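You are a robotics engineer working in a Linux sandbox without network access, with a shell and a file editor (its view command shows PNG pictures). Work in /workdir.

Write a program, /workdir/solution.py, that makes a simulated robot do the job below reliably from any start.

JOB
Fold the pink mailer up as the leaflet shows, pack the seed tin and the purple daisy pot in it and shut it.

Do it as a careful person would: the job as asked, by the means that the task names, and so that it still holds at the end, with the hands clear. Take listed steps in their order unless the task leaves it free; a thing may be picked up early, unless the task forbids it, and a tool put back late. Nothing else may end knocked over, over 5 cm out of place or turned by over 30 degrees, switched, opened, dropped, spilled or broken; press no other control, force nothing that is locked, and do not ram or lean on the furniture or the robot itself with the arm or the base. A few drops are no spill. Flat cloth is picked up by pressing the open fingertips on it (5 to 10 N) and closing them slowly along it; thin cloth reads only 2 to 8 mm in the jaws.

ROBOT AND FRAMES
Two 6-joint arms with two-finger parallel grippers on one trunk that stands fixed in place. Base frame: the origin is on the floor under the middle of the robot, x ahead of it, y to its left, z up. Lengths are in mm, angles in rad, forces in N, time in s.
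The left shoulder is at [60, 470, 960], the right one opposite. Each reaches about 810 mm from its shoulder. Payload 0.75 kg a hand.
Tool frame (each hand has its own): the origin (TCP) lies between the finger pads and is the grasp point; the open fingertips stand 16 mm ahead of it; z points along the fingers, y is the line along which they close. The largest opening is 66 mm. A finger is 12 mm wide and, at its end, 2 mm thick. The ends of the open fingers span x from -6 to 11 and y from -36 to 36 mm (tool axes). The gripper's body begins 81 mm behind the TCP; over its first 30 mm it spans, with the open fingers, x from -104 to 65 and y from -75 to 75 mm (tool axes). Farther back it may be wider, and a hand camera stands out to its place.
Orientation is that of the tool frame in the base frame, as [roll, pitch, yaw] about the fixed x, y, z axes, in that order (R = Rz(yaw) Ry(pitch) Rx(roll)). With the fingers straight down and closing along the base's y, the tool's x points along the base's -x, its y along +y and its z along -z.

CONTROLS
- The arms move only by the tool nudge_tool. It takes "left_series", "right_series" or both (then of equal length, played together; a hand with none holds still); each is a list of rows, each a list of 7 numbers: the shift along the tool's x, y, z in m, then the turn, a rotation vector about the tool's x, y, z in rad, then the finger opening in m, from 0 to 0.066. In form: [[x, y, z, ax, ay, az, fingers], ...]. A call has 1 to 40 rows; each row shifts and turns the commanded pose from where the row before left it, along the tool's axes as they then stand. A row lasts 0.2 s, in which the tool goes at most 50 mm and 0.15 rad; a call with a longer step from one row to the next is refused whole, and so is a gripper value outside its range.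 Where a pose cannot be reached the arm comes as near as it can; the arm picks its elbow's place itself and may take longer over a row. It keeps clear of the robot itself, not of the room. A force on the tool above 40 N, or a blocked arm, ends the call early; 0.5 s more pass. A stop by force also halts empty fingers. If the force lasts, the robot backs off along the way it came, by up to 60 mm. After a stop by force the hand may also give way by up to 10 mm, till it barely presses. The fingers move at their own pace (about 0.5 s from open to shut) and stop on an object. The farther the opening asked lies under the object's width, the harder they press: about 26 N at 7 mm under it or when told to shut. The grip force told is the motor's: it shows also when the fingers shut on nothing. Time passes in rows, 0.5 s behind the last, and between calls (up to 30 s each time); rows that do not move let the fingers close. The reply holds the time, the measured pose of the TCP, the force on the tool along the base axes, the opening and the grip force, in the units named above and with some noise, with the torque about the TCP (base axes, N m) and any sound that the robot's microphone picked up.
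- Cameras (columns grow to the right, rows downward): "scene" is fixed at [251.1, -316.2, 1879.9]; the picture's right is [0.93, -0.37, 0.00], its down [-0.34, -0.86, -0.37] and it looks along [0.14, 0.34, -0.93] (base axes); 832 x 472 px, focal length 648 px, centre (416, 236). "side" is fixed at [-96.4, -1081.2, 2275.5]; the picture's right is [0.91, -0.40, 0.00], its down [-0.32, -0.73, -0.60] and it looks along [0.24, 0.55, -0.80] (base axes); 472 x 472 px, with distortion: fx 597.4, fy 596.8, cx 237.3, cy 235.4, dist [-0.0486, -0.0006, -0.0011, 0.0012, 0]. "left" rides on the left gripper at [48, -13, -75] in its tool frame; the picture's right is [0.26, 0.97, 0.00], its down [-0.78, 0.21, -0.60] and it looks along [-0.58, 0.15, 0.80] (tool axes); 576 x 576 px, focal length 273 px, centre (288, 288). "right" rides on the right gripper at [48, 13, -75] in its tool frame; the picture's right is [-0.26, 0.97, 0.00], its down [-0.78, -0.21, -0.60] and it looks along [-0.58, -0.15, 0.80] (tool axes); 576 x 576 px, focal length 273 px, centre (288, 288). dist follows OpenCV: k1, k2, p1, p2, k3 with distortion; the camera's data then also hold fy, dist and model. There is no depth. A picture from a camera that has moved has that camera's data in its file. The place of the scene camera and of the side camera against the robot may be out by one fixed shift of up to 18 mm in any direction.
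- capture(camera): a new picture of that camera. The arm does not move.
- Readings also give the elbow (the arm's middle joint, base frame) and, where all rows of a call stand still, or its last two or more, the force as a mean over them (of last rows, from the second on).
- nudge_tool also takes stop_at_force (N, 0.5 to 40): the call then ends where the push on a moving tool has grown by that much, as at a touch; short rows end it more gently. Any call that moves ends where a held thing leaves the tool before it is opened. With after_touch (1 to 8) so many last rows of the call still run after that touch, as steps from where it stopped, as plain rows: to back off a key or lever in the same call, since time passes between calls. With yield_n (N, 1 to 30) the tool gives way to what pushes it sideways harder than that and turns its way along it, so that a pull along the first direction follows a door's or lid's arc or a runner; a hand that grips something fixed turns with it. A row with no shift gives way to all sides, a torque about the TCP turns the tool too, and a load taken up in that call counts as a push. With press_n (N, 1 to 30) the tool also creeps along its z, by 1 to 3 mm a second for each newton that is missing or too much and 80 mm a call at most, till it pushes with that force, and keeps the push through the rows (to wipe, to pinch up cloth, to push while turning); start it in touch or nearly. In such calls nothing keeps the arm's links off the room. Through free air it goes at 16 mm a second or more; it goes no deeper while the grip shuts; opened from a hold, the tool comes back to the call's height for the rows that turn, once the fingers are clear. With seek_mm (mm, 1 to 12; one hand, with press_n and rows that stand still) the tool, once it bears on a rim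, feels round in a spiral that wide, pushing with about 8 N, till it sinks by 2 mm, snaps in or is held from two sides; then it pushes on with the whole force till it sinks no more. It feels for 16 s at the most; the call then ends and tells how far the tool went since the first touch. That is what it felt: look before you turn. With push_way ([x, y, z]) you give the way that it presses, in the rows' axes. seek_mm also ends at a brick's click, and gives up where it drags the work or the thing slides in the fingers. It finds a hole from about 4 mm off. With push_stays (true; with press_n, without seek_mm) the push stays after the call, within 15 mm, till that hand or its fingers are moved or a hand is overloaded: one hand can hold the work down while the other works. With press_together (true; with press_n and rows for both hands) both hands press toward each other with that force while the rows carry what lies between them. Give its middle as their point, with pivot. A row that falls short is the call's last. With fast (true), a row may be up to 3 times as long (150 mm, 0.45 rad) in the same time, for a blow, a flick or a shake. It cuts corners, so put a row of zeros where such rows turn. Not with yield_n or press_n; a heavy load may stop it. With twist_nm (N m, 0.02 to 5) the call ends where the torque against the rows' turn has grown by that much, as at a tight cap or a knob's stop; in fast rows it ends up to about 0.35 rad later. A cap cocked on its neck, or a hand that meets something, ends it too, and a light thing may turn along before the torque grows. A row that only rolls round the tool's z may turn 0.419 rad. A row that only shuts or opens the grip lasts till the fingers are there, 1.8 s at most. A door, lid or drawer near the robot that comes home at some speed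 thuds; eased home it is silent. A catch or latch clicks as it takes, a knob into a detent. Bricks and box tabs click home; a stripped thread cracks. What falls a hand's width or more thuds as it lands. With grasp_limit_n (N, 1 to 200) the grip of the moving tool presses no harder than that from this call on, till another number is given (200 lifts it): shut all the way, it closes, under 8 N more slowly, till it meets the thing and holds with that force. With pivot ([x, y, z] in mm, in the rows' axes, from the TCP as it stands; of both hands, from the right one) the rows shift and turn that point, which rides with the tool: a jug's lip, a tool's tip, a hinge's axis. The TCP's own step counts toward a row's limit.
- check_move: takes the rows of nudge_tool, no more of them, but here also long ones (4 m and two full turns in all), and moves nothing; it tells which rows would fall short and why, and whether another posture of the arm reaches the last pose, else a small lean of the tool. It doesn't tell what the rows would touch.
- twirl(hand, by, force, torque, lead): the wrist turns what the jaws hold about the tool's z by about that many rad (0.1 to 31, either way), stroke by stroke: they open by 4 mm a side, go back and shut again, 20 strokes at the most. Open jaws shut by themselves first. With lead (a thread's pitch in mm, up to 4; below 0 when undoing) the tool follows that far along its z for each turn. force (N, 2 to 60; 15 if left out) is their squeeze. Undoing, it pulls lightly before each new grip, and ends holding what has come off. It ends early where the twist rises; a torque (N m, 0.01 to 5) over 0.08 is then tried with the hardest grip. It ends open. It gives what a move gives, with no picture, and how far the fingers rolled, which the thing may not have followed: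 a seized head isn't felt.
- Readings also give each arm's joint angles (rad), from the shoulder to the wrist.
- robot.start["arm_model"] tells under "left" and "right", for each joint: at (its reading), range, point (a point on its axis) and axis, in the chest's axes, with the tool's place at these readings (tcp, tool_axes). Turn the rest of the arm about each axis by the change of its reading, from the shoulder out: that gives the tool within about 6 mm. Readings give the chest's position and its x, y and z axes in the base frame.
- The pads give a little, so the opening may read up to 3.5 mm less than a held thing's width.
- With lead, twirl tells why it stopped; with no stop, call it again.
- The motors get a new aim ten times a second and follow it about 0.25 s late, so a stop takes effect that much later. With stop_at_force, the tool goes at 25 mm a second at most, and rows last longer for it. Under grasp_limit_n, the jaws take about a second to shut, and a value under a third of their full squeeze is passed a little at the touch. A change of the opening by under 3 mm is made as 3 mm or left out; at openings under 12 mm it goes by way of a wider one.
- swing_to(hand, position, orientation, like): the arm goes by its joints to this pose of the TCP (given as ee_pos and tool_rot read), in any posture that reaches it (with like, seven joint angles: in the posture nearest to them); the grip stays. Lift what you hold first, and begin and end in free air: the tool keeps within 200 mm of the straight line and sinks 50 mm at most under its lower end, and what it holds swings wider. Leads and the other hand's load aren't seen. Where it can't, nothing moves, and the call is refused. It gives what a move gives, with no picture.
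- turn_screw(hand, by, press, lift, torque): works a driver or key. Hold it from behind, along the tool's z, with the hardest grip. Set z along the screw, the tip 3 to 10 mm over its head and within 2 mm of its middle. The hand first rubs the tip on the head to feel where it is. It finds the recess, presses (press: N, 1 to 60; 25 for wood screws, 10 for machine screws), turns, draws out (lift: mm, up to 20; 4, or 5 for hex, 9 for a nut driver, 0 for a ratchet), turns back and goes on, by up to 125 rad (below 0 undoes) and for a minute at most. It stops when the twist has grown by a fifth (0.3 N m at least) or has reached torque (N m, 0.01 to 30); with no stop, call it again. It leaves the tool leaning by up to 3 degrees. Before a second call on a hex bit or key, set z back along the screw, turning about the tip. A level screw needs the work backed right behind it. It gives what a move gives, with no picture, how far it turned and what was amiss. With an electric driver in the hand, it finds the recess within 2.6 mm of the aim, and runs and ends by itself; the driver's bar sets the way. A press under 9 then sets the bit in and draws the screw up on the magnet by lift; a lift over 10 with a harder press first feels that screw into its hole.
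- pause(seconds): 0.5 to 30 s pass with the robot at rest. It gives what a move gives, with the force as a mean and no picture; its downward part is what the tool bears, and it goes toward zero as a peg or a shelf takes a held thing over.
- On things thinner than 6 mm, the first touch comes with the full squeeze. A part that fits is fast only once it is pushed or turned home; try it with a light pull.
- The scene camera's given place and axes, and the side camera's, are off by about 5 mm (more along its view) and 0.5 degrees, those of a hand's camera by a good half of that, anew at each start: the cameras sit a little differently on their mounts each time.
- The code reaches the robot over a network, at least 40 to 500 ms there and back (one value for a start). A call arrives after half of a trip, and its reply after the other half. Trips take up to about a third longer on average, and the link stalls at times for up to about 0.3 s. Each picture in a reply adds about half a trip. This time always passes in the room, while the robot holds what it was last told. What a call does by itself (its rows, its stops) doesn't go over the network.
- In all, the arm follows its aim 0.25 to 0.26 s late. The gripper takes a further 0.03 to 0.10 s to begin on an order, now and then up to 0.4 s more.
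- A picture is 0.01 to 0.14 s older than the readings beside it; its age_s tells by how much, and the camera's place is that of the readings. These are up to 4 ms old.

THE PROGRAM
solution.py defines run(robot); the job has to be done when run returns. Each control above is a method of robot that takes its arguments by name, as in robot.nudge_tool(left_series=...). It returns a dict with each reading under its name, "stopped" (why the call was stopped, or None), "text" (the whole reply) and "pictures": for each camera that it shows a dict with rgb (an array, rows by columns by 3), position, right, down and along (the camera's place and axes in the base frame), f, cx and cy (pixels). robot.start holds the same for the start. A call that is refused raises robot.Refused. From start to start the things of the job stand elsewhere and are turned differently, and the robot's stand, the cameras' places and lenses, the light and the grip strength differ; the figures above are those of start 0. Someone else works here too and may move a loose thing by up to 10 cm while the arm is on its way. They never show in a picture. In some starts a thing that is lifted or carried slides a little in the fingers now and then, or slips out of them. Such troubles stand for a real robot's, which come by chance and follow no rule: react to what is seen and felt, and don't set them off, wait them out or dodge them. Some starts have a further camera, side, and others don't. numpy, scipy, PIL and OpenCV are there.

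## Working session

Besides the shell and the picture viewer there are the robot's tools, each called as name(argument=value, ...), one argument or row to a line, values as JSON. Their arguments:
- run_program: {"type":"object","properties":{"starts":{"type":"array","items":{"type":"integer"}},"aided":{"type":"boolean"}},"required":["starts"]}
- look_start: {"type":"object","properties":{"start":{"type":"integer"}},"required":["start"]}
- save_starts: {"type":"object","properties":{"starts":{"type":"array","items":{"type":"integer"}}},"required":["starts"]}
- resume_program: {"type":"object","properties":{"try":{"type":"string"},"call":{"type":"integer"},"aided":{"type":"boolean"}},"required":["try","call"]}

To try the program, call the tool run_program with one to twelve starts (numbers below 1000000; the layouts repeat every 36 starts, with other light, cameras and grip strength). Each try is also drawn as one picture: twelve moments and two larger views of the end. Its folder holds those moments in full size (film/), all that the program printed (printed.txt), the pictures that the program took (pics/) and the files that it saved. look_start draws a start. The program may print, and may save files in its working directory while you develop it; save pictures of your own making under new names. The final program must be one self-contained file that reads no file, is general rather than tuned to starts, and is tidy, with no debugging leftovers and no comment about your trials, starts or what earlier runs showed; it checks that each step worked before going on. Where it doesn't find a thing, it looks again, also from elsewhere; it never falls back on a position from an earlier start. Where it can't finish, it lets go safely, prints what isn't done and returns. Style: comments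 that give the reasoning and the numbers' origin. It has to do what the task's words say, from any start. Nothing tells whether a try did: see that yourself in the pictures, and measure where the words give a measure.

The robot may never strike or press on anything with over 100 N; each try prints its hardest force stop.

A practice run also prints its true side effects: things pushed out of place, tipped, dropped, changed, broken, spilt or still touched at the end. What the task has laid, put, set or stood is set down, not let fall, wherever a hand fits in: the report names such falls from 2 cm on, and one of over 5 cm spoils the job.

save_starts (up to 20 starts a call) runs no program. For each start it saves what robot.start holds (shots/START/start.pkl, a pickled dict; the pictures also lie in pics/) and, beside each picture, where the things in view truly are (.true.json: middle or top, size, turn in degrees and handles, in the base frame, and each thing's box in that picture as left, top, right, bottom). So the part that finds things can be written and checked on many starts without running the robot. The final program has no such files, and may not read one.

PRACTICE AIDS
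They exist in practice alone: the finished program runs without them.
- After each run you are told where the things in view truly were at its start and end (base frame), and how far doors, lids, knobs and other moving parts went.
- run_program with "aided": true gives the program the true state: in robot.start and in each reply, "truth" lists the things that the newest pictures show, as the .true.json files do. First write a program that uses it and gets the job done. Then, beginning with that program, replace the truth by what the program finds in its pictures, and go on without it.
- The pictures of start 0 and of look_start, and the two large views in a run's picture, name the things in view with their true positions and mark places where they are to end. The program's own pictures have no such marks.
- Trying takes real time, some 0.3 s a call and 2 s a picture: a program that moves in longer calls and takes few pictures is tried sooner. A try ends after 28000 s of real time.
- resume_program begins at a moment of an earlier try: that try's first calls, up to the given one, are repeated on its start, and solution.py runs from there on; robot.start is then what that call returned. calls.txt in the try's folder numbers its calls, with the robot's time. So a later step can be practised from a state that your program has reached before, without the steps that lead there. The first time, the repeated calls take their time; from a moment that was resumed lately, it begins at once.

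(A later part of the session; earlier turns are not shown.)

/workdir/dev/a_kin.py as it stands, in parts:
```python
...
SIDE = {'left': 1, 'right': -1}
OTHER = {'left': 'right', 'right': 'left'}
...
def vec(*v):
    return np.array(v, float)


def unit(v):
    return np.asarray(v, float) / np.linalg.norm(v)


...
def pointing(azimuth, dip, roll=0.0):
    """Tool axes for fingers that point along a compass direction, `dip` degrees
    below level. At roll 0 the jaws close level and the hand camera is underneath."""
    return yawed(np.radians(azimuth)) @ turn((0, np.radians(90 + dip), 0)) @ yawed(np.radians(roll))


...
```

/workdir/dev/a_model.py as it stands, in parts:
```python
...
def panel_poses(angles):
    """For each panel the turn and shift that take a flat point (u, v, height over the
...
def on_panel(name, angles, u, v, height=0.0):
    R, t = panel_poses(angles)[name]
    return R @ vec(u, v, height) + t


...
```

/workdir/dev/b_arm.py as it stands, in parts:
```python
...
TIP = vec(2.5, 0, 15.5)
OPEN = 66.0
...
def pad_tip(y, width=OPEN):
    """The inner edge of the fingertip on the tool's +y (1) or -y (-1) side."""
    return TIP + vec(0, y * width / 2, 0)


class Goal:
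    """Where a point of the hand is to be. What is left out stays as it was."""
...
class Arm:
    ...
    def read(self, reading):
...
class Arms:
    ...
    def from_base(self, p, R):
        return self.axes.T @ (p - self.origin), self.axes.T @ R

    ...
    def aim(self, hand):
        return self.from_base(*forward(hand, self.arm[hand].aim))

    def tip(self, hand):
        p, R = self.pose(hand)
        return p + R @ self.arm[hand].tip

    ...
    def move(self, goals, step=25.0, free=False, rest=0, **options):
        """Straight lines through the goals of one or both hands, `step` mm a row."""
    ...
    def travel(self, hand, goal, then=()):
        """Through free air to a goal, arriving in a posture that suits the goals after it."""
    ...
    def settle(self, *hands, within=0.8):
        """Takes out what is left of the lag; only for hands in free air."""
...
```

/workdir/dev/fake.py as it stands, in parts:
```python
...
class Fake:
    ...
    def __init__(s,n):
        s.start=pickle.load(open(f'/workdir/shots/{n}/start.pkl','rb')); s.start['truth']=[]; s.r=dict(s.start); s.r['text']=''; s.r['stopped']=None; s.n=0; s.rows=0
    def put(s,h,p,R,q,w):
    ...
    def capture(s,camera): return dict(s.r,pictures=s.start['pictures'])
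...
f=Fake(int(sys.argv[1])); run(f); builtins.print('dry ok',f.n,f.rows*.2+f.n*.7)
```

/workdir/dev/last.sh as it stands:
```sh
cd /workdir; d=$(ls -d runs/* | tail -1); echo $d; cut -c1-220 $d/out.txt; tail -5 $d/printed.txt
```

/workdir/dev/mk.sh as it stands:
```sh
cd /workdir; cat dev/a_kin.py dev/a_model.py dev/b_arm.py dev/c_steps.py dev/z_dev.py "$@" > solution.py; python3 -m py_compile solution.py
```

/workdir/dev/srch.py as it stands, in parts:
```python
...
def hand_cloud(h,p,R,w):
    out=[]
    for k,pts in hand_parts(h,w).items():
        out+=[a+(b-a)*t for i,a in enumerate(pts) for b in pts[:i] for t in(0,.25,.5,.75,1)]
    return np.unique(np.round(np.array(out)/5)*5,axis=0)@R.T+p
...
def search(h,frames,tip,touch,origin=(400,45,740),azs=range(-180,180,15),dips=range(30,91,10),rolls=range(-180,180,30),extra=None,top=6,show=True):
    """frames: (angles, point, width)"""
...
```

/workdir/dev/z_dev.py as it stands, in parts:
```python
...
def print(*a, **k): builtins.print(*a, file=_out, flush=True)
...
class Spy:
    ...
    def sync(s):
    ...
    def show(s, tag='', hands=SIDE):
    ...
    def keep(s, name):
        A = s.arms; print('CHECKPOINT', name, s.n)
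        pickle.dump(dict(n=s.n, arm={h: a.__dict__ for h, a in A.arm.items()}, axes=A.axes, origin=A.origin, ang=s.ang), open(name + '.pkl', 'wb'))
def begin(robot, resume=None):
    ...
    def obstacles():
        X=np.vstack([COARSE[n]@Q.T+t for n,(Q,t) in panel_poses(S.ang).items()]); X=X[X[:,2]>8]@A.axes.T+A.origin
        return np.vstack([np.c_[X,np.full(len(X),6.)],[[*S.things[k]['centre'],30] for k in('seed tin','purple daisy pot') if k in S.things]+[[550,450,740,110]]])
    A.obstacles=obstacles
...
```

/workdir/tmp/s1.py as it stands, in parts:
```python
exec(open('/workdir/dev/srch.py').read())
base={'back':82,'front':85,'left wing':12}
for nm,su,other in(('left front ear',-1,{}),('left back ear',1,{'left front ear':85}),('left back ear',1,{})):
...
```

```bash
cd /workdir; cat > dev/c_steps.py <<'E'


HEEL = vec(6.5, 0, 16)
def arc(deg,r,off=0):
    a=np.radians(deg); return r*np.cos(a)+off*np.sin(a), r*np.sin(a)-off*np.cos(a)
def mp(h,az,dip,roll=0): return pointing(az*SIDE[h],dip,roll*SIDE[h])
def mv(h,u,v,z): return vec(u,v*SIDE[h],z)
def hold(A,h,point,R,force=16,width=OPEN,tip=HEEL,z=2.5,up=25):
    P=vec(*point,z); A.travel(h,Goal(P+(0,0,up),R,tip,width),[Goal(P)]); A.move({h:Goal(P+(0,0,7))},free=True)
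    A.move({h:[Goal(P+(0,0,2.5)),Goal(push=(0,0,-force))]},step=3)
def let_go(A,h,up=30):
    p,R=A.aim(h); A.move({h:[Goal(push=(0,0,0)),Goal(p+R@A.arm[h].tip+(0,0,up))]},free=True)
def wing_goal(th,la,om,beta=15,w=None,at=(178,110),push=None):
    ang={'back':th,'lid':la,'left wing':om}; Q,t=panel_poses(ang)['left wing']
    return Goal(Q@vec(*at,0)+t,Q@pointing(-90-beta,0,-90),vec(2.5,0,0),w,push)
def P1(th): return wing_goal(th,np.interp(th,[30,90],[0,-3]),np.interp(th,[0,90,130],[38,10,-2]))
def P2(th,F=0,w=None): return wing_goal(th,np.interp(th,[44,90,160],[0,-7,-10]),np.interp(th,[44,90,130],[25,10,-3]),40,w,(185,110),(0,0,-F))
L,Rr='left','right'
def to_box(A,x,y,z=740): return A.from_base(vec(x,y,z),np.eye(3))[0]
def friction_lift(S,A,h,edge,out,R,goals):
    """edge: point on the table at the card's edge; out: unit vector away from the card"""
    A.travel(h,Goal(edge+9*out+(0,0,45),R,pad_tip(SIDE[h]),OPEN),[Goal(edge)]+goals); A.move({h:Goal(edge+9*out+(0,0,6))},free=True); A.settle(h)
    A.move({h:[Goal(edge+6*out),Goal(push=(0,0,-10))]},step=3); S.show('table',[h]); z=vec(0,0,A.tip(h)[2])
    A.move({h:[Goal(edge+6*out+z,push=(0,0,-6)),Goal(edge+z,push=-11*out+(0,0,-6))]},step=3); S.show('edge',[h])
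def park(S,A):
    R=A.axes.T@pointing(40,85,90); c=to_box(A,*S.things['seed tin']['centre'][:2]); d=to_box(A,530,-190)
    A.travel(Rr,Goal(c+(0,0,60),R,TIP,OPEN)); A.move({Rr:Goal(c+(0,0,5))},free=True); A.move({Rr:Goal(width=40)},rest=3)
    A.move({Rr:[Goal(c+(0,0,40)),Goal(d+(0,0,40)),Goal(d+(0,0,4))]}); A.move({Rr:Goal(width=OPEN)},rest=2); A.move({Rr:Goal(d+(0,0,70))}); S.show('parked',[Rr])
def drag(S,A):
    R=mp(L,-90,88,-90); hold(A,L,(0,0),R,14,tip=TIP); S.show('on',[L]); A.move({L:Goal((-20,-20,5))},step=6); S.show('dragged',[L]); let_go(A,L); S.show('free',[L]); S.sync()
def wing(S,A):
    hold(A,Rr,(170,-40),pointing(70,48,0)); S.sync()
    def W(a,r=56.5,F=8):
        v,z=arc(a,r); fv,fz=arc(a,-F); return Goal((182,72+v,z),push=(0,fv,fz))
    G=[W(a) for a in (3,6,12,18,26,34,42,50,58,66,74)]+[W(74,F=0),Goal((182,135,45))]
    friction_lift(S,A,L,vec(182,128.5,0),vec(0,1,0),pointing(-90,80,-90),G); A.move({L:G}); S.show('off',[L]); let_go(A,Rr)
def back1(S,A):
    hold(A,Rr,(-15,-30),pointing(70,48,0)); S.sync(); g=wing_goal(0,0,38,w=40)
    A.travel(L,Goal(g.point-55*g.axes[:,2],g.axes,g.tip,40),[P1(a) for a in range(0,91,10)]+[P2(a) for a in range(90,166,15)]); A.move({L:g},free=True); A.move({L:Goal(width=0)},rest=3)
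    A.move({L:[P1(a) for a in list(range(5,91,5))+[80,70,60,50,44]]}); S.show('back44',[L]); let_go(A,Rr,45)
    p,R=A.aim(L); d=to_box(A,400,45); A.move({L:Goal(p+R@A.arm[L].tip+(d[0],d[1],1))},step=8); A.move({L:Goal(width=30)},rest=2); S.capture(camera='scene'); S.show('carried',[L]); S.sync()
def side_hold(S,A,h,u=-10,F=26): hold(A,h,(u,142*SIDE[h]),mp(h,-90,38,0),F); S.sync()
def back2(S,A):
    side_hold(S,A,Rr); A.move({L:P2(44)},free=True); A.move({L:Goal(width=0)},rest=3); S.show('regrip',[L])
    for a0 in (44,85,126):
        A.move({L:[P2(a,np.interp(a,[44,70],[0,4])) for a in np.linspace(a0,a0+41,9)[1:]]}); S.show(f'back{a0+41}',[L])
    A.move({L:[P2(th,np.interp(th,[80,148],[0,4])) for th in range(160,89,-5)]+[wing_goal(84,0,10,40,None,(185,110),(0,0,0))]})
    A.move({L:Goal(width=40)},rest=2); p,R=A.aim(L); A.move({L:Goal(p-50*R[:,2])}); S.capture(camera='scene'); S.show('off',[L]); S.sync()
def front(S,A):
    v=-50
    def W(a,r=64.2,F=8,off=0,w=None):
        u,z=arc(a,r,off); fu,fz=arc(a,-F); return Goal((-54-u,v,z),push=(-fu,0,fz),width=w)
    G=[W(a) for a in (3,6,12,18,26,34,42,50,58)]
    friction_lift(S,A,L,vec(-118.2,v,0),vec(-1,0,0),pointing(0,80,-90),G); A.move({L:G}); S.show('58',[L])
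    A.move({L:[W(66,60,4,2),W(74,55,0,2),W(82,50,0,2),W(90,48,0,2)]}); S.show('90',[L])
    for a0 in(90,126): A.move({L:[W(a,48,0,2,35) for a in range(a0+9,a0+37,9)]}); S.show(f'{a0+36}',[L])
    A.move({L:[W(a,48,0,2) for a in range(150,69,-10)]+[Goal((-85,v,90))]}); S.capture(camera='scene'); S.show('done',[L]); S.sync()
def ears(S,A,h):
    for wall,su,az in(('back',1,(-125,-60)),('front',-1,(-55,-115))):
        nm=f'{h} {wall} ear'; base=dict(S.ang)
        def E(a,off=5.5,s=38): return Goal(on_panel(nm,{**base,nm:a},su*76,(80+s)*SIDE[h],-off),mp(h,np.interp(a,[0,160],az),40,0),TIP,0)
        G=[E(a) for a in range(0,166,15)]; g=E(0,14,75)
        A.travel(h,g,G); A.move({h:[E(0,14),*G[:7]]}); S.show(wall+'90',[h]); A.move({h:G[7:]}); S.show(wall+'165',[h])
        A.move({h:G[-2:3:-1]+[E(45,10,70)]}); S.show('off',[h])
    S.sync()
def chain_point(h,o,t,r,off=0,panel='inner'):
    return on_panel(f'{h} {panel}',{h+' outer':o,h+' top':t/2,h+' inner':t/2},SIDE_U,((155.1 if panel=='inner' else 83.4)+r)*SIDE[h],-off)
SIDE_U=-8
def curl(S,A,h):
    def W(o,t,r=63.8,F=8,off=0,w=None):
        p=chain_point(h,o,t,r,off)-(0,0,1.4*(off==0)); return Goal(p,push=F*unit(chain_point(h,o,t,0)-chain_point(h,o,t,60)),width=w)
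    G=[W(0,a) for a in (3,6,12,18,26,34,42,50,58)]
    friction_lift(S,A,h,mv(h,SIDE_U,218.9,0),mv(h,0,1,0),mp(h,-90,80,-90),G); A.move({h:G}); S.show('58',[h])
    A.move({h:[W(5,64,60,4,2),W(12,68,55,0,2),W(20,72,50,0,2),W(35,80,50,0,2),W(45,90,50,0,2)]}); S.show('45/90',[h])
    A.move({h:[W(42,105,50,0,2),W(35,120,50,0,2),W(32,128,50,0,2)]}); S.show('32/128',[h])
    A.move({h:[W(42,105,50,0,2),W(35,80,50,0,2),W(20,55,50,0,2),W(15,40,60,0,10)]}); S.show('off',[h]); S.sync()
def steps(S,A,*todo):
    for name,f,*a in todo:
        print('--',name)
        try: f(S,A,*a); S.keep(name)
        except Trouble as e: S.show('TROUBLE '+([l for l in str(e).split('\n') if 'reach' in l or 'stopped' in l]+[str(e)])[0][:200]); return
def swap(S,A,h,u=-10): let_go(A,OTHER[h],45); side_hold(S,A,h,u)
E
cat > dev/e14.py <<'E'
def run(robot):
    S,A=begin(robot)
    steps(S,A,('park',park),('drag',drag),('wing',wing),('back1',back1),('back2',back2),('front',front),('earsL',ears,L),('swap',swap,L),('earsR',ears,Rr),('swap2',swap,Rr),('curl',curl,L))
E
sh dev/mk.sh dev/e14.py; python3 - <<'E'
s=open('/workdir/dev/fake.py').read()
s=s.replace("s.start['truth']=[];","s.start['truth']=__import__('json').load(open(f'/workdir/shots/{n}/pics/000_scene.true.json'))['things'];")
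open('/workdir/dev/fake.py','w').write(s)
E
time python3 dev/fake.py 21; tail -3 tmp/out.txt
```

```text
JUMP right 27 [ 1.   0.7  1.7  1.8  0.1 -1.9] [ 1.   0.7  1.7  1.4  0.1 -1.6]
JUMP right 27 [ 1.   0.7  1.7  1.4  0.1 -1.6] [ 1.   0.6  1.7  1.1  0.1 -1.2]
JUMP right 66 [ 0.9  0.8  1.6  2.2  0.2 -2.3] [ 0.9  0.8  1.6  2.5  0.2 -2.6]
JUMP right 67 [ 0.9  0.8  1.6  2.5  0.2 -2.6] [ 0.9  0.8  1.6  2.2  0.2 -2.3]
dry ok 84 209.0
88 32/128 |l [-8.  91.3 61.6] e[-0. -0.  0.] F[0 0 0] box[0 0 1] 0 0
89 off |l [ -8.  194.3  65.5] e[ 0. -0. -0.] F[0 0 0] box[0 0 1] 0 0
CHECKPOINT curl 89
real	0m1.283s
user	0m1.288s
sys	0m0.069s
```

run_program(
  starts=[21],
  aided=true,
)

```text
start 21: the program ran to its end; ended at 105 s after 44 calls; force stops 0; side effects: gift box left dust is still touched; gift box right side is still touched; gift box right roll is still touched; picture: runs/026_start21/film.png
truly, at the start (base frame, mm): pink mailer middle [344.0, 71.0, 741.0], turned -89.0 degrees; seed tin middle [460.0, -129.0, 749.0], turned 55.0 degrees; pink mailer inside top [348.0, 71.0, 743.0], turned -89.0 degrees; purple daisy pot middle [611.0, -109.0, 758.0], turned -142.0 degrees; pink mailer left back ear middle [427.0, 176.0, 741.0], turned to 0.0 degrees (shut 90.0, open 0.0); pink mailer left outer wall middle [342.0, 187.0, 741.0], turned to -0.0 degrees (shut 90.0, open 0.0); pink mailer left wall top middle [341.0, 223.0, 741.0], turned to 0.0 degrees (shut 90.0, open 0.0); pink mailer back wall middle [430.0, 73.0, 741.0], turned to -0.0 degrees (shut 90.0, open 0.0); pink mailer left inner wall middle [341.0, 258.0, 741.0], turned to 0.0 degrees (shut 90.0, open 0.0); pink mailer left front ear middle [257.0, 174.0, 741.0], turned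 to -0.0 degrees (shut 90.0, open 0.0); pink mailer left lid wing middle [514.0, 170.0, 741.0], turned to 0.0 degrees (shut 90.0, open 0.0); pink mailer front wall middle [258.0, 70.0, 741.0], turned to -0.0 degrees (shut 90.0, open 0.0); pink mailer lid middle [515.0, 74.0, 741.0], turned to -0.0 degrees (shut 90.0, open 0.0); pink mailer right back ear middle [430.0, -31.0, 741.0], turned to 0.0 degrees (shut 90.0, open 0.0); pink mailer right outer wall middle [345.0, -45.0, 741.0], turned to -0.0 degrees (shut 90.0, open 0.0); pink mailer right lid wing middle [517.0, -22.0, 741.0], turned to 0.0 degrees (shut 90.0, open 0.0)
truly, at the end (base frame, mm): pink mailer middle [394.0, 46.0, 741.0], turned -87.0 degrees; seed tin middle [531.0, -191.0, 749.0], turned 55.0 degrees; pink mailer inside top [398.0, 47.0, 743.0], turned -87.0 degrees; purple daisy pot middle [611.0, -109.0, 758.0], turned -142.0 degrees; pink mailer left lid wing middle [341.0, 139.0, 796.0], turned to 4.0 degrees (shut 90.0, open 0.0); pink mailer right wall top middle [403.0, -105.0, 741.0], turned to 0.7 degrees (shut 90.0, open 0.0); pink mailer right inner wall middle [405.0, -140.0, 742.0], turned to -0.0 degrees (shut 90.0, open 0.0); pink mailer right outer wall middle [400.0, -69.0, 741.0], turned to -0.0 degrees (shut 90.0, open 0.0); pink mailer left front ear middle [303.0, 145.0, 742.0], turned to 0.4 degrees (shut 90.0, open 0.0); pink mailer right back ear middle [432.0, -55.0, 764.0], turned to -10.2 degrees (shut 90.0, open 0.0); pink mailer right lid wing middle [352.0, -52.0, 798.0], turned to 0.0 degrees (shut 90.0, open 0.0); pink mailer left outer wall middle [387.0, 162.0, 742.0], turned to 0.0 degrees (shut 90.0, open 0.0); pink mailer left wall top middle [385.0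, 198.0, 742.0], turned to 0.0 degrees (shut 90.0, open 0.0); pink mailer right front ear middle [315.0, -62.0, 742.0], turned to 1.4 degrees (shut 90.0, open 0.0); pink mailer left back ear middle [420.0, 152.0, 764.0], turned to -9.7 degrees (shut 90.0, open 0.0); pink mailer left inner wall middle [383.0, 233.0, 742.0], turned to -0.0 degrees (shut 90.0, open 0.0)
truly, parts that move: pink mailer left back ear turns from 90 (shut) to 0 (open) degrees: 0 at the start, -9.7 to 0 on the way, -9.7 at the end; pink mailer left outer wall turns from 90 (shut) to 0 (open) degrees: -0 at the start, -0 to -0 on the way, 0 at the end; pink mailer left wall top turns from 90 (shut) to 0 (open) degrees: 0 at the start, 0 to 0 on the way, 0 at the end; pink mailer back wall turns from 90 (shut) to 0 (open) degrees: -0 at the start, -0 to 79.9 on the way, 79.9 at the end; pink mailer left inner wall turns from 90 (shut) to 0 (open) degrees: 0 at the start, 0 to 0 on the way, -0 at the end; pink mailer left front ear turns from 90 (shut) to 0 (open) degrees: -0 at the start, -0 to 0.4 on the way, 0.4 at the end; pink mailer left lid wing turns from 90 (shut) to 0 (open) degrees: 0 at the start, -2.5 to 37.5 on the way, 4 at the end; pink mailer front wall turns from 90 (shut) to 0 (open) degrees: -0 at the start, -0 to 0.3 on the way, 0.3 at the end
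```

```bash
cd /workdir; sh dev/last.sh
```

```text
runs/026_start21
-- park
8 parked |r [ 182.3 -264.8   71.2] e[ 0.1 -0.7  1.2] F[ 0  0 -4] box[0 0 1] 0 0
CHECKPOINT park 8
-- drag
11 on |l [-2.3  4.6  2. ] e[-2.3  4.6 -3. ] F[-1  1 20] box[0 0 1] 0 0
12 dragged |l [-5.1 -5.5  1.5] e[14.9 14.5 -3.5] F[ 0 11 15] box[ -3 -10   1] 0 0
13 free |l [-17.5 -23.   40.4] e[ 2.5 -3.   5.4] F[ 2 -2 -5] box[-10 -19   1] 1 0
CHECKPOINT drag 13
-- wing
22 table |l [179.5 135.5  -0.7] e[-2.5  1.  -0.7] F[-6  5 15] box[0 0 2] -0 0
23 edge |l [180.6 127.3  -0.8] e[-1.4 -1.2 -0.2] F[-10  20  14] box[0 0 2] -0 0
24 off |l [181.4 137.6  44.5] e[-0.6  2.6 -0.5] F[ 9 -5 -3] box[ 1 -1  2] -0 0 LW=30
CHECKPOINT wing 25
-- back1
32 back44 |l [133.2 107.6  94.3] e[ 0.3  1.  -4.1] F[-6  3  2] w1.8 box[-1  0  1] 0 0 back=43 LW=24
36 carried |l [196.6  98.9  96.8] e[-0.3  0.8 -2.6] F[-2  0  1] w29.9 box[62 -8  1] 0 0 back=36 lid=1 LW=25
CHECKPOINT back1 36
-- back2
41 regrip |l [136.4 106.5 101.9] e[-0.6  0.1 -2.1] F[-9  4  2] w1.8 box[0 0 4] 0 2 back=42 lid=2 LW=24 RO=2 RT=2 RFE=1
42 back85 |l [ 66.4 110.9 128.9] e[ 1.4  1.7 -3.5] F[10 -4 -4] w2.0 box[-2  1  3] 1 1 back=80 lid=0 LW=11 RO=1 RT=1
43 back126 |l [ -8.3 113.9 111.1] e[ 5.3  3.9 -2. ] F[ 6 -2 -4] w2.0 box[-4  1  2] 1 0 LW=-2 RO=0
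   >> 44 left hand out of reach, approached as far as the arm can: row 8 (row 8: the arm would meet the robot's body; short by 4.0 mm and 0.035 rad)
44 TROUBLE left hand out of reach, approached as far as the arm can: row 8 (row 8: the arm would meet the robot's body; short by 4.0 mm and 0.035 rad) |l [-58.6 113.3  56.5] e[0. 0. 0.] F[ 0  7 17] w3.1 |r [  -7.2 -145. 
```

```bash
cd /workdir; sed -i 's/\[25,10,-3\]),40,w/[25,10,-3]),32,w/; s/wing_goal(84,0,10,40,/wing_goal(84,0,10,32,/; s/for a0 in (44,85,126):/for a0 in (44,84,124):/; s/a0+41/a0+40/g' dev/c_steps.py
cat > dev/e14.py <<'E'
def run(robot):
    S,A=begin(robot,'026_start21/back1')
    steps(S,A,('back2',back2),('front',front),('earsL',ears,L),('swap',swap,L),('earsR',ears,Rr),('swap2',swap,Rr),('curl',curl,L))
E
sh dev/mk.sh dev/e14.py
```

```text
(no output)
```

resume_program(
  try="026_start21",
  call=36,
  aided=true,
)

```text
start 21: the program ran to its end; ended at 173 s after 32 calls; force stops 1, the hardest at 40 N; side effects: gift box right side is still touched; gift box right roll is still touched; picture: runs/027_start21/film.png
truly, at the start (base frame, mm): pink mailer middle [344.0, 71.0, 741.0], turned -89.0 degrees; seed tin middle [460.0, -129.0, 749.0], turned 55.0 degrees; pink mailer inside top [348.0, 71.0, 743.0], turned -89.0 degrees; purple daisy pot middle [611.0, -109.0, 758.0], turned -142.0 degrees; pink mailer left back ear middle [427.0, 176.0, 741.0], turned to 0.0 degrees (shut 90.0, open 0.0); pink mailer left outer wall middle [342.0, 187.0, 741.0], turned to -0.0 degrees (shut 90.0, open 0.0); pink mailer left wall top middle [341.0, 223.0, 741.0], turned to 0.0 degrees (shut 90.0, open 0.0); pink mailer back wall middle [430.0, 73.0, 741.0],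 turned to -0.0 degrees (shut 90.0, open 0.0); pink mailer left inner wall middle [341.0, 258.0, 741.0], turned to 0.0 degrees (shut 90.0, open 0.0); pink mailer left front ear middle [257.0, 174.0, 741.0], turned to -0.0 degrees (shut 90.0, open 0.0); pink mailer left lid wing middle [514.0, 170.0, 741.0], turned to 0.0 degrees (shut 90.0, open 0.0); pink mailer front wall middle [258.0, 70.0, 741.0], turned to -0.0 degrees (shut 90.0, open 0.0); pink mailer lid middle [515.0, 74.0, 741.0], turned to -0.0 degrees (shut 90.0, open 0.0); pink mailer right back ear middle [430.0, -31.0, 741.0], turned to 0.0 degrees (shut 90.0, open 0.0); pink mailer right outer wall middle [345.0, -45.0, 741.0], turned to -0.0 degrees (shut 90.0, open 0.0); pink mailer right lid wing middle [517.0, -22.0, 741.0], turned to 0.0 degrees (shut 90.0, open 0.0)
truly, at the end (base frame, mm): pink mailer middle [400.0, 46.0, 742.0], turned -88.0 degrees; seed tin middle [531.0, -191.0, 749.0], turned 55.0 degrees; pink mailer inside top [404.0, 46.0, 743.0], turned -88.0 degrees; purple daisy pot middle [611.0, -109.0, 758.0], turned -142.0 degrees; pink mailer right wall top middle [404.0, -106.0, 742.0], turned to 0.5 degrees (shut 90.0, open 0.0); pink mailer right inner wall middle [405.0, -141.0, 742.0], turned to -0.0 degrees (shut 90.0, open 0.0); pink mailer right outer wall middle [403.0, -70.0, 742.0], turned to -0.0 degrees (shut 90.0, open 0.0); pink mailer left front ear middle [312.0, 147.0, 742.0], turned to 0.1 degrees (shut 90.0, open 0.0); pink mailer left wall top middle [396.0, 197.0, 742.0], turned to 0.3 degrees (shut 90.0, open 0.0); pink mailer left inner wall middle [395.0, 233.0, 742.0], turned to 0.3 degrees (shut 90.0, open 0.0); pink mailer left outer wall middle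 [397.0, 161.0, 742.0], turned to 0.2 degrees (shut 90.0, open 0.0); pink mailer right front ear middle [318.0, -61.0, 743.0], turned to 1.4 degrees (shut 90.0, open 0.0); pink mailer right back ear middle [474.0, -56.0, 768.0], turned to -1.1 degrees (shut 90.0, open 0.0); pink mailer left back ear middle [448.0, 132.0, 780.0], turned to 77.9 degrees (shut 90.0, open 0.0); pink mailer right lid wing middle [515.0, -47.0, 843.0], turned to 0.0 degrees (shut 90.0, open 0.0); pink mailer front wall middle [314.0, 43.0, 742.0], turned to 1.3 degrees (shut 90.0, open 0.0)
truly, parts that move: pink mailer left back ear turns from 90 (shut) to 0 (open) degrees: 0 at the start, -7.5 to 151.4 on the way, 77.9 at the end; pink mailer left outer wall turns from 90 (shut) to 0 (open) degrees: -0 at the start, -0 to 0.3 on the way, 0.2 at the end; pink mailer left wall top turns from 90 (shut) to 0 (open) degrees: 0 at the start, -0.1 to 0.3 on the way, 0.3 at the end; pink mailer back wall turns from 90 (shut) to 0 (open) degrees: -0 at the start, -0 to 77.3 on the way, 57.8 at the end; pink mailer left inner wall turns from 90 (shut) to 0 (open) degrees: 0 at the start, 0 to 0.3 on the way, 0.3 at the end; pink mailer left front ear turns from 90 (shut) to 0 (open) degrees: -0 at the start, -0 to 0.2 on the way, 0.1 at the end; pink mailer left lid wing turns from 90 (shut) to 0 (open) degrees: 0 at the start, -2.1 to 37.5 on the way, 9.1 at the end; pink mailer front wall turns from 90 (shut) to 0 (open) degrees: -0 at the start, -0 to 1.3 on the way, 1.3 at the end
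```

```bash
cd /workdir; sh dev/last.sh
```

```text
runs/027_start21
-- back2
41 regrip |l [136.7 106.2 101.6] e[-0.4 -0.3 -2.3] F[-3  2  1] w1.8 box[0 0 4] 0 2 back=42 lid=1 LW=23 RO=2 RT=2 RFE=2
42 back84 |l [ 68.6 110.9 128.8] e[ 1.7  1.8 -3.4] F[ 9 -3 -4] w1.8 box[-4  1  4] 1 1 back=77 LW=10 RO=1 RFE=1
43 back124 |l [ -4.8 113.5 113.7] e[ 5.4  3.5 -1.4] F[ 6 -1 -4] w2.0 box[-5  2  2] 2 0 lid=2 LW=-2 RO=-1
44 back164 |l [-60.  111.8  58.2] e[7.  1.9 8.1] F[-1  9 17] w2.9 box[-5  2  1] 2 0 lid=19 LBE=-8 LW=3 RO=0 RBE=-8
48 off |l [ 57.  148.3 162.5] e[-0.  -1.6  0.9] F[ 6 -3 -3] w39.8 box[-5  2  2] 2 0 back=72 lid=6 LBE=-1 LW=9 RT=1 RBE=-1
CHECKPOINT back2 48
-- front
55 table |l [-124.7  -49.9   -2.7] e[-0.5  0.1 -2.7] F[-1  2 10] box[0 0 2] 0 0
56 edge |l [-116.3  -49.5   -2. ] e[1.9 0.5 0.7] F[-16  11  14] box[ 1 -1  2] -1 0
57 58 |l [-67.7 -40.5  47.8] e[20.3  9.5 -6.7] F[-4  9  1] box[ 8 -2  2] -3 0 front=1 back=71 lid=5 RT=0
58 90 |l [-54.8 -51.7  48.9] e[ 1.2 -1.7  0.9] F[-5  9  1] box[ 8 -2  2] -3 0
59 126 |l [-26.7 -50.   40.2] e[ 0.7 -0.   0.2] F[-5  9  1] w34.7 box[ 8 -2  2] -3 0
60 162 |l [ -9.7 -50.8  16.8] e[-0.8 -0.8  0. ] F[-4  8  3] w34.7 box[ 7 -2  2] -2 0
62 done |l [-84.4 -53.9  91.6] e[ 0.6 -3.9  1.6] F[ 2 -5 -3] w34.7 box[ 7 -2  2] -2 0
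CHECKPOINT front 62
-- earsL
65 back90 |l [27.3 86.1 34.8] e[2.3 0.8 0.2] F[ 6 -1 -6] box[0 1 2] 0 1 back=76 LBE=89
66 back165 |l [44.7 44.1 27. ] e[-2.1 -0.4 -0.2] F[-4  5  4] box[0 1 2] 0 0 back=59 LBE=151
67 off |l [ 22.  136.5  34.8] e[ 1.1 -0.  -1.2] F[ 6 -3 -5] box[0 1 2] 0 0 back=58 LBE=78
68 TROUBLE a move ended early: stopped in row 29 (left hand): the force on the tool passed its limit at 40 N (the readings are from after the stop); the commanded pose is now the measured one |l [-73.5 150.6   3.8] e[-0.
```

```bash
cd /workdir; cat > tmp/s1.py <<'E'
exec(open('/workdir/dev/srch.py').read())
base={'back':86,'left wing':10}
def arc(deg,r,off=0):
    a=np.radians(deg); return r*np.cos(a)+off*np.sin(a), r*np.sin(a)-off*np.cos(a)
for vL,uH,vH in((30,22,0),(40,22,10),(45,20,0)):
    R=pointing(0,80,-90); ex=[]
    for a,r,w in((0,64,66),(60,60,66),(100,48,35),(130,48,35),(162,48,35)):
        u,z=arc(a,r,2); ex.append(hand_cloud('left',vec(-54-u,vL,z)-R@vec(2.5,w/2,15.5),R,w))
    print(vL,uH,vH)
    fr=[({**base,'front':a},(uH,vH,4),0) for a in(90,125,162)]
    search('right',fr,vec(2.5,0,16),{},azs=range(30,136,15),dips=range(35,76,10),extra=np.vstack(ex),top=3)
print('press back')
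Q,t=panel_poses({'back':135,'lid':5})['left wing']; R=Q@pointing(-90-15,0,-90); ex=hand_cloud('left',Q@vec(178,110,0)+t-R@vec(2.5,0,0),R,2)
fr=[({'back':a},on_panel('back',{'back':a},54+50,-25,-4),0) for a in(162,135,110,90)]
search('right',fr,vec(2.5,0,16),{('tip','back'):30,('fing','back'):6,('fing','lid'):4},azs=range(45,181,15),dips=range(35,86,10),top=4)
E
time python3 tmp/s1.py
```

```text
30 22 0
const (90, 45, -60) [-11 -11 -11] rail-lid
const (90, 35, 90) [-12 -12 -12] rail-table
const (90, 45, -90) [-12 -12 -12] rail-other
path [((60, 45, -120), -9, 'rail-other'), ((75, 55, -150), -11, 'rail-right wing'), ((45, 55, 150), -8, 'cam-other')]
40 22 10
const (90, 45, -60) [-12 -12 -12] rail-lid
const (90, 35, 90) [-12 -12 -12] rail-table
const (90, 45, 90) [-12 -12 -12] rail-other
path [((60, 45, -120), -9, 'rail-other'), ((75, 45, -150), -11, 'd405-table'), ((45, 55, 150), -8, 'cam-other')]
45 20 0
const (90, 45, 90) [-9 -9 -9] d405-right wing
const (90, 45, -60) [-10 -10 -10] rail-lid
const (45, 65, 120) [-11 -11 -11] cam-other
path [((75, 45, -90), -6, 'rail-other'), ((90, 45, -60), -10, 'rail-lid'), ((75, 45, -60), -8, 'fing+1-front')]
press back
const (105, 35, 90) [  3   4  -9 -12] fing+1-right wing
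const (105, 45, 90) [  9   6  -8 -12] fing+1-right wing
const (105, 35, 120) [  3   3  -5 -13] fing-1-right wing
const (60, 65, 60) [  6   0 -13 -13] body-right wing
path [((120, 45, -60), 9, 'tip+1-lid'), ((120, 35, -60), 8, 'tip+1-lid'), ((120, 55, -60), -5, 'd405-tuck'), ((45, 35, -90), -2, 'tip-1-lid')]
real	0m11.516s
user	0m20.705s
sys	0m0.310s
```

```bash
cd /workdir; ls dev tmp | head -100; cat dev/a_kin.py dev/a_model.py
```

```text
dev:
a_kin.py
a_model.py
b_arm.py
bot1.py
bot2.py
c_steps.py
card0.py
e1.py
e10.py
e11.py
e12.py
e13.py
e14.py
e2.py
e3.py
e4.py
e5.py
e6.py
e7.py
e8.py
e9.py
fake.py
kin0.py
last.sh
lib0.py
lib1.py
mk.sh
mont.py
srch.py
viz.py
z_dev.py

tmp:
a.png
avg.npy
ba.py
back1.pkl
back2.pkl
backup.pkl
blank0.png
cams21.pkl
col.py
curl.pkl
drag.pkl
earsL.pkl
earsR.pkl
fr.py
fr2.py
front.pkl
frontpre.pkl
frontup.pkl
g.py
hand.pkl
hull.py
kc.py
kc2.py
lay.py
leaf0.png
log.pkl
m.py
out.txt
over.pkl
park.pkl
pinch.pkl
poses.pkl
pre.pkl
press.pkl
rect.py
regrip.pkl
res21.pkl
root.pkl
s1.py
sheet0.png
sheet1.png
sheet2.png
sheet3.png
st.py
swap.pkl
swap2.pkl
t.py
t1.py
trace.pkl
up.pkl
wing.pkl
import cv2
import numpy as np
from scipy.spatial.distance import cdist
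from scipy.spatial.transform import Rotation

SIDE = {'left': 1, 'right': -1}
OTHER = {'left': 'right', 'right': 'left'}
TABLE = 740.0


def vec(*v):
    return np.array(v, float)


def unit(v):
    return np.asarray(v, float) / np.linalg.norm(v)


def turn(v):
    """Rotation matrix of a rotation vector."""
    return cv2.Rodrigues(np.asarray(v, float))[0]


def turn_of(R):
    return Rotation.from_matrix(R).as_rotvec()


def yawed(a):
    return turn((0, 0, a))


def pointing(azimuth, dip, roll=0.0):
    """Tool axes for fingers that point along a compass direction, `dip` degrees
    below level. At roll 0 the jaws close level and the hand camera is underneath."""
    return yawed(np.radians(azimuth)) @ turn((0, np.radians(90 + dip), 0)) @ yawed(np.radians(roll))


UPPER_ARM, FOREARM, HAND = vec(60, 0, 300), 300.0, 200.0
JOINT_RANGE = np.array([[-3.054, 3.054], [-1.815, 1.221], [0.035, 3.106],
                        [-3.054, 3.054], [-1.832, 2.199], [-3.054, 3.054]])
WRIST_TO_TOOL = np.array([[0, 0, 1], [0, 1, 0], [-1, 0, 0.]])


def shoulder(hand):
    return vec(60, 470 * SIDE[hand], 960)


def chain(hand, q):
    """TCP, tool axes, and a point on and the direction of each joint's axis."""
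    s = SIDE[hand]
    R1 = yawed(-s * q[0])
    R2 = R1 @ turn((0, q[1], 0))
    R3 = R2 @ turn((0, q[2] - np.pi / 2, 0))
    R4 = R3 @ turn((-s * q[3], 0, 0))
    R5 = R4 @ turn((0, q[4], 0))
    R = R5 @ turn((-s * q[5], 0, 0)) @ WRIST_TO_TOOL
    base = shoulder(hand)
    elbow = base + R2 @ UPPER_ARM
    wrist = elbow + FOREARM * R3[:, 0]
    points = np.array([base, base, elbow, wrist, wrist, wrist])
    axes = np.array([-s * R1[:, 2], R2[:, 1], R3[:, 1], -s * R4[:, 0], R5[:, 1], -s * R[:, 2]])
    return wrist + HAND * R[:, 2], R, points, axes


def forward(hand, q):
    return chain(hand, q)[:2]


def reach_to(hand, wrist):
    """The first three joints for this place of the wrist; None if it is too far."""
    d = wrist - shoulder(hand)
    far, upper = np.linalg.norm(d), np.linalg.norm(UPPER_ARM)
    if far > upper + FOREARM - 0.01:
        return None
    bend = np.arctan2(UPPER_ARM[0], UPPER_ARM[2])
    return vec(-SIDE[hand] * np.arctan2(d[1], d[0]),
               np.pi / 2 - np.arctan2(d[2], np.hypot(d[0], d[1])) - bend
               - np.arccos((upper ** 2 + far ** 2 - FOREARM ** 2) / (2 * upper * far)),
               np.pi + bend - np.arccos((upper ** 2 + FOREARM ** 2 - far ** 2) / (2 * upper * FOREARM)))


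def postures(hand, p, R):
    """Both wrist postures that put the TCP at this pose; none if it is too far."""
    s, q = SIDE[hand], reach_to(hand, p - HAND * R[:, 2])
    if q is None:
        return []
    M = (yawed(-s * q[0]) @ turn((0, q[1] + q[2] - np.pi / 2, 0))).T @ R @ WRIST_TO_TOOL.T
    a, b, c = np.arctan2(M[1, 0], -M[2, 0]), np.arccos(np.clip(M[0, 0], -1, 1)), np.arctan2(M[0, 1], M[0, 2])
    return [vec(*q, wrap(-s * (a + k)), b * sign, wrap(-s * (c + k))) for k, sign in ((0, 1), (np.pi, -1))]


def wrap(a):
    return (a + np.pi) % (2 * np.pi) - np.pi


def nearest_posture(hand, p, R, near):
    """The posture for this pose that the arm comes to from `near` without a jump."""
    options = [near + wrap(q - near) for q in postures(hand, p, R)]
    return min(options, key=lambda q: abs(q - near).sum()) if options else None


def in_range(q, margin=0.0):
    return bool((q > JOINT_RANGE[:, 0] + margin).all() and (q < JOINT_RANGE[:, 1] - margin).all())


# ---------------------------------------------------------------- the mailer

CARD = 2.8


def mirrored(half):
    return half + [(u, -v) for u, v in half[::-1]]


def die_line():
    """Each panel of the flat blank: its parent, a point on its crease, the axis it folds
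    up about and its outline. The mailer's frame has its origin on the table under the
    middle of the floor, u toward the lid, v to the left and z up."""
    panels = {
        'floor': (None, None, None, mirrored([(-54, 83.4), (54, 83.4)])),
        'front': ('floor', (-54, 0), (0, 1), mirrored([(-108.2, 0.1), (-111, 7), (-118.2, 10), (-118.2, 79.85), (-54, 79.85)])),
        'back': ('floor', (54, 0), (0, -1), mirrored([(54, 79.85), (119, 79.85)])),
        'lid': ('back', (119, 0), (0, -1), mirrored([(119, 72), (223.7, 72)])),
        'tuck': ('lid', (223.7, 0), (0, -1), mirrored([(223.7, 67.8), (261.4, 67.8), (271.4, 65.1), (279.2, 58.5), (283.1, 48.5)]))}
    ear = [(56.5, 79.85), (56.5, 124.5), (61, 130.2), (101.3, 130.2), (115.3, 105), (116.7, 79.85)]
    wing = [(121.5, 72), (123.4, 82.6), (126.8, 91.2), (134.7, 102.7), (146.8, 114.6), (165.9, 128.5), (197.8, 128.4), (217.8, 72)]
    for side, s in SIDE.items():
        for name, parent, outline in (
                ('outer', 'floor', [(-55.6, 83.4), (-55.6, 148.2), (55.6, 148.2), (55.6, 83.4)]),
                ('top', side + ' outer', [(-51.6, 148.2), (-51.5, 155.1), (51.5, 155.1), (51.6, 148.2)]),
                ('inner', side + ' top', [(-51.5, 155.1), (-48.5, 218.9), (48.5, 218.9), (51.5, 155.1)]),
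                ('front ear', 'front', [(-u, v) for u, v in ear]), ('back ear', 'back', ear), ('wing', 'lid', wing)):
            panels[f'{side} {name}'] = (parent, (0, s * outline[0][1]), (s, 0), [(u, s * v) for u, v in outline])
    return panels


PANELS = die_line()


def panel_poses(angles):
    """For each panel the turn and shift that take a flat point (u, v, height over the
    card's middle) to its place when the creases are folded by `angles` (degrees)."""
    poses = {'floor': (np.eye(3), vec(0, 0, CARD / 2))}
    for name, (parent, point, axis, _) in PANELS.items():
        if parent:
            R, t = poses[parent]
            Q, c = turn(np.radians(angles.get(name, 0)) * vec(*axis, 0)), vec(*point, 0)
            poses[name] = (R @ Q, R @ (c - Q @ c) + t)
    return poses


def on_panel(name, angles, u, v, height=0.0):
    R, t = panel_poses(angles)[name]
    return R @ vec(u, v, height) + t


def panel_grid(outline, step):
    """Points spread over a panel and along its rim."""
    corners = np.array(outline, np.float32)
    (u0, v0), (u1, v1) = corners.min(0), corners.max(0)
    points = [p for p in np.mgrid[u0:u1:step, v0:v1:step].reshape(2, -1).T
              if cv2.pointPolygonTest(corners, (float(p[0]), float(p[1])), True) > step / 3]
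    for a, b in zip(corners, np.roll(corners, -1, 0)):
        points += list(np.linspace(a, b, int(np.linalg.norm(b - a) / step) + 1, endpoint=False))
    return np.c_[np.array(points), np.zeros(len(points))]


COARSE = {name: panel_grid(panel[3], 22) for name, panel in PANELS.items()}
```

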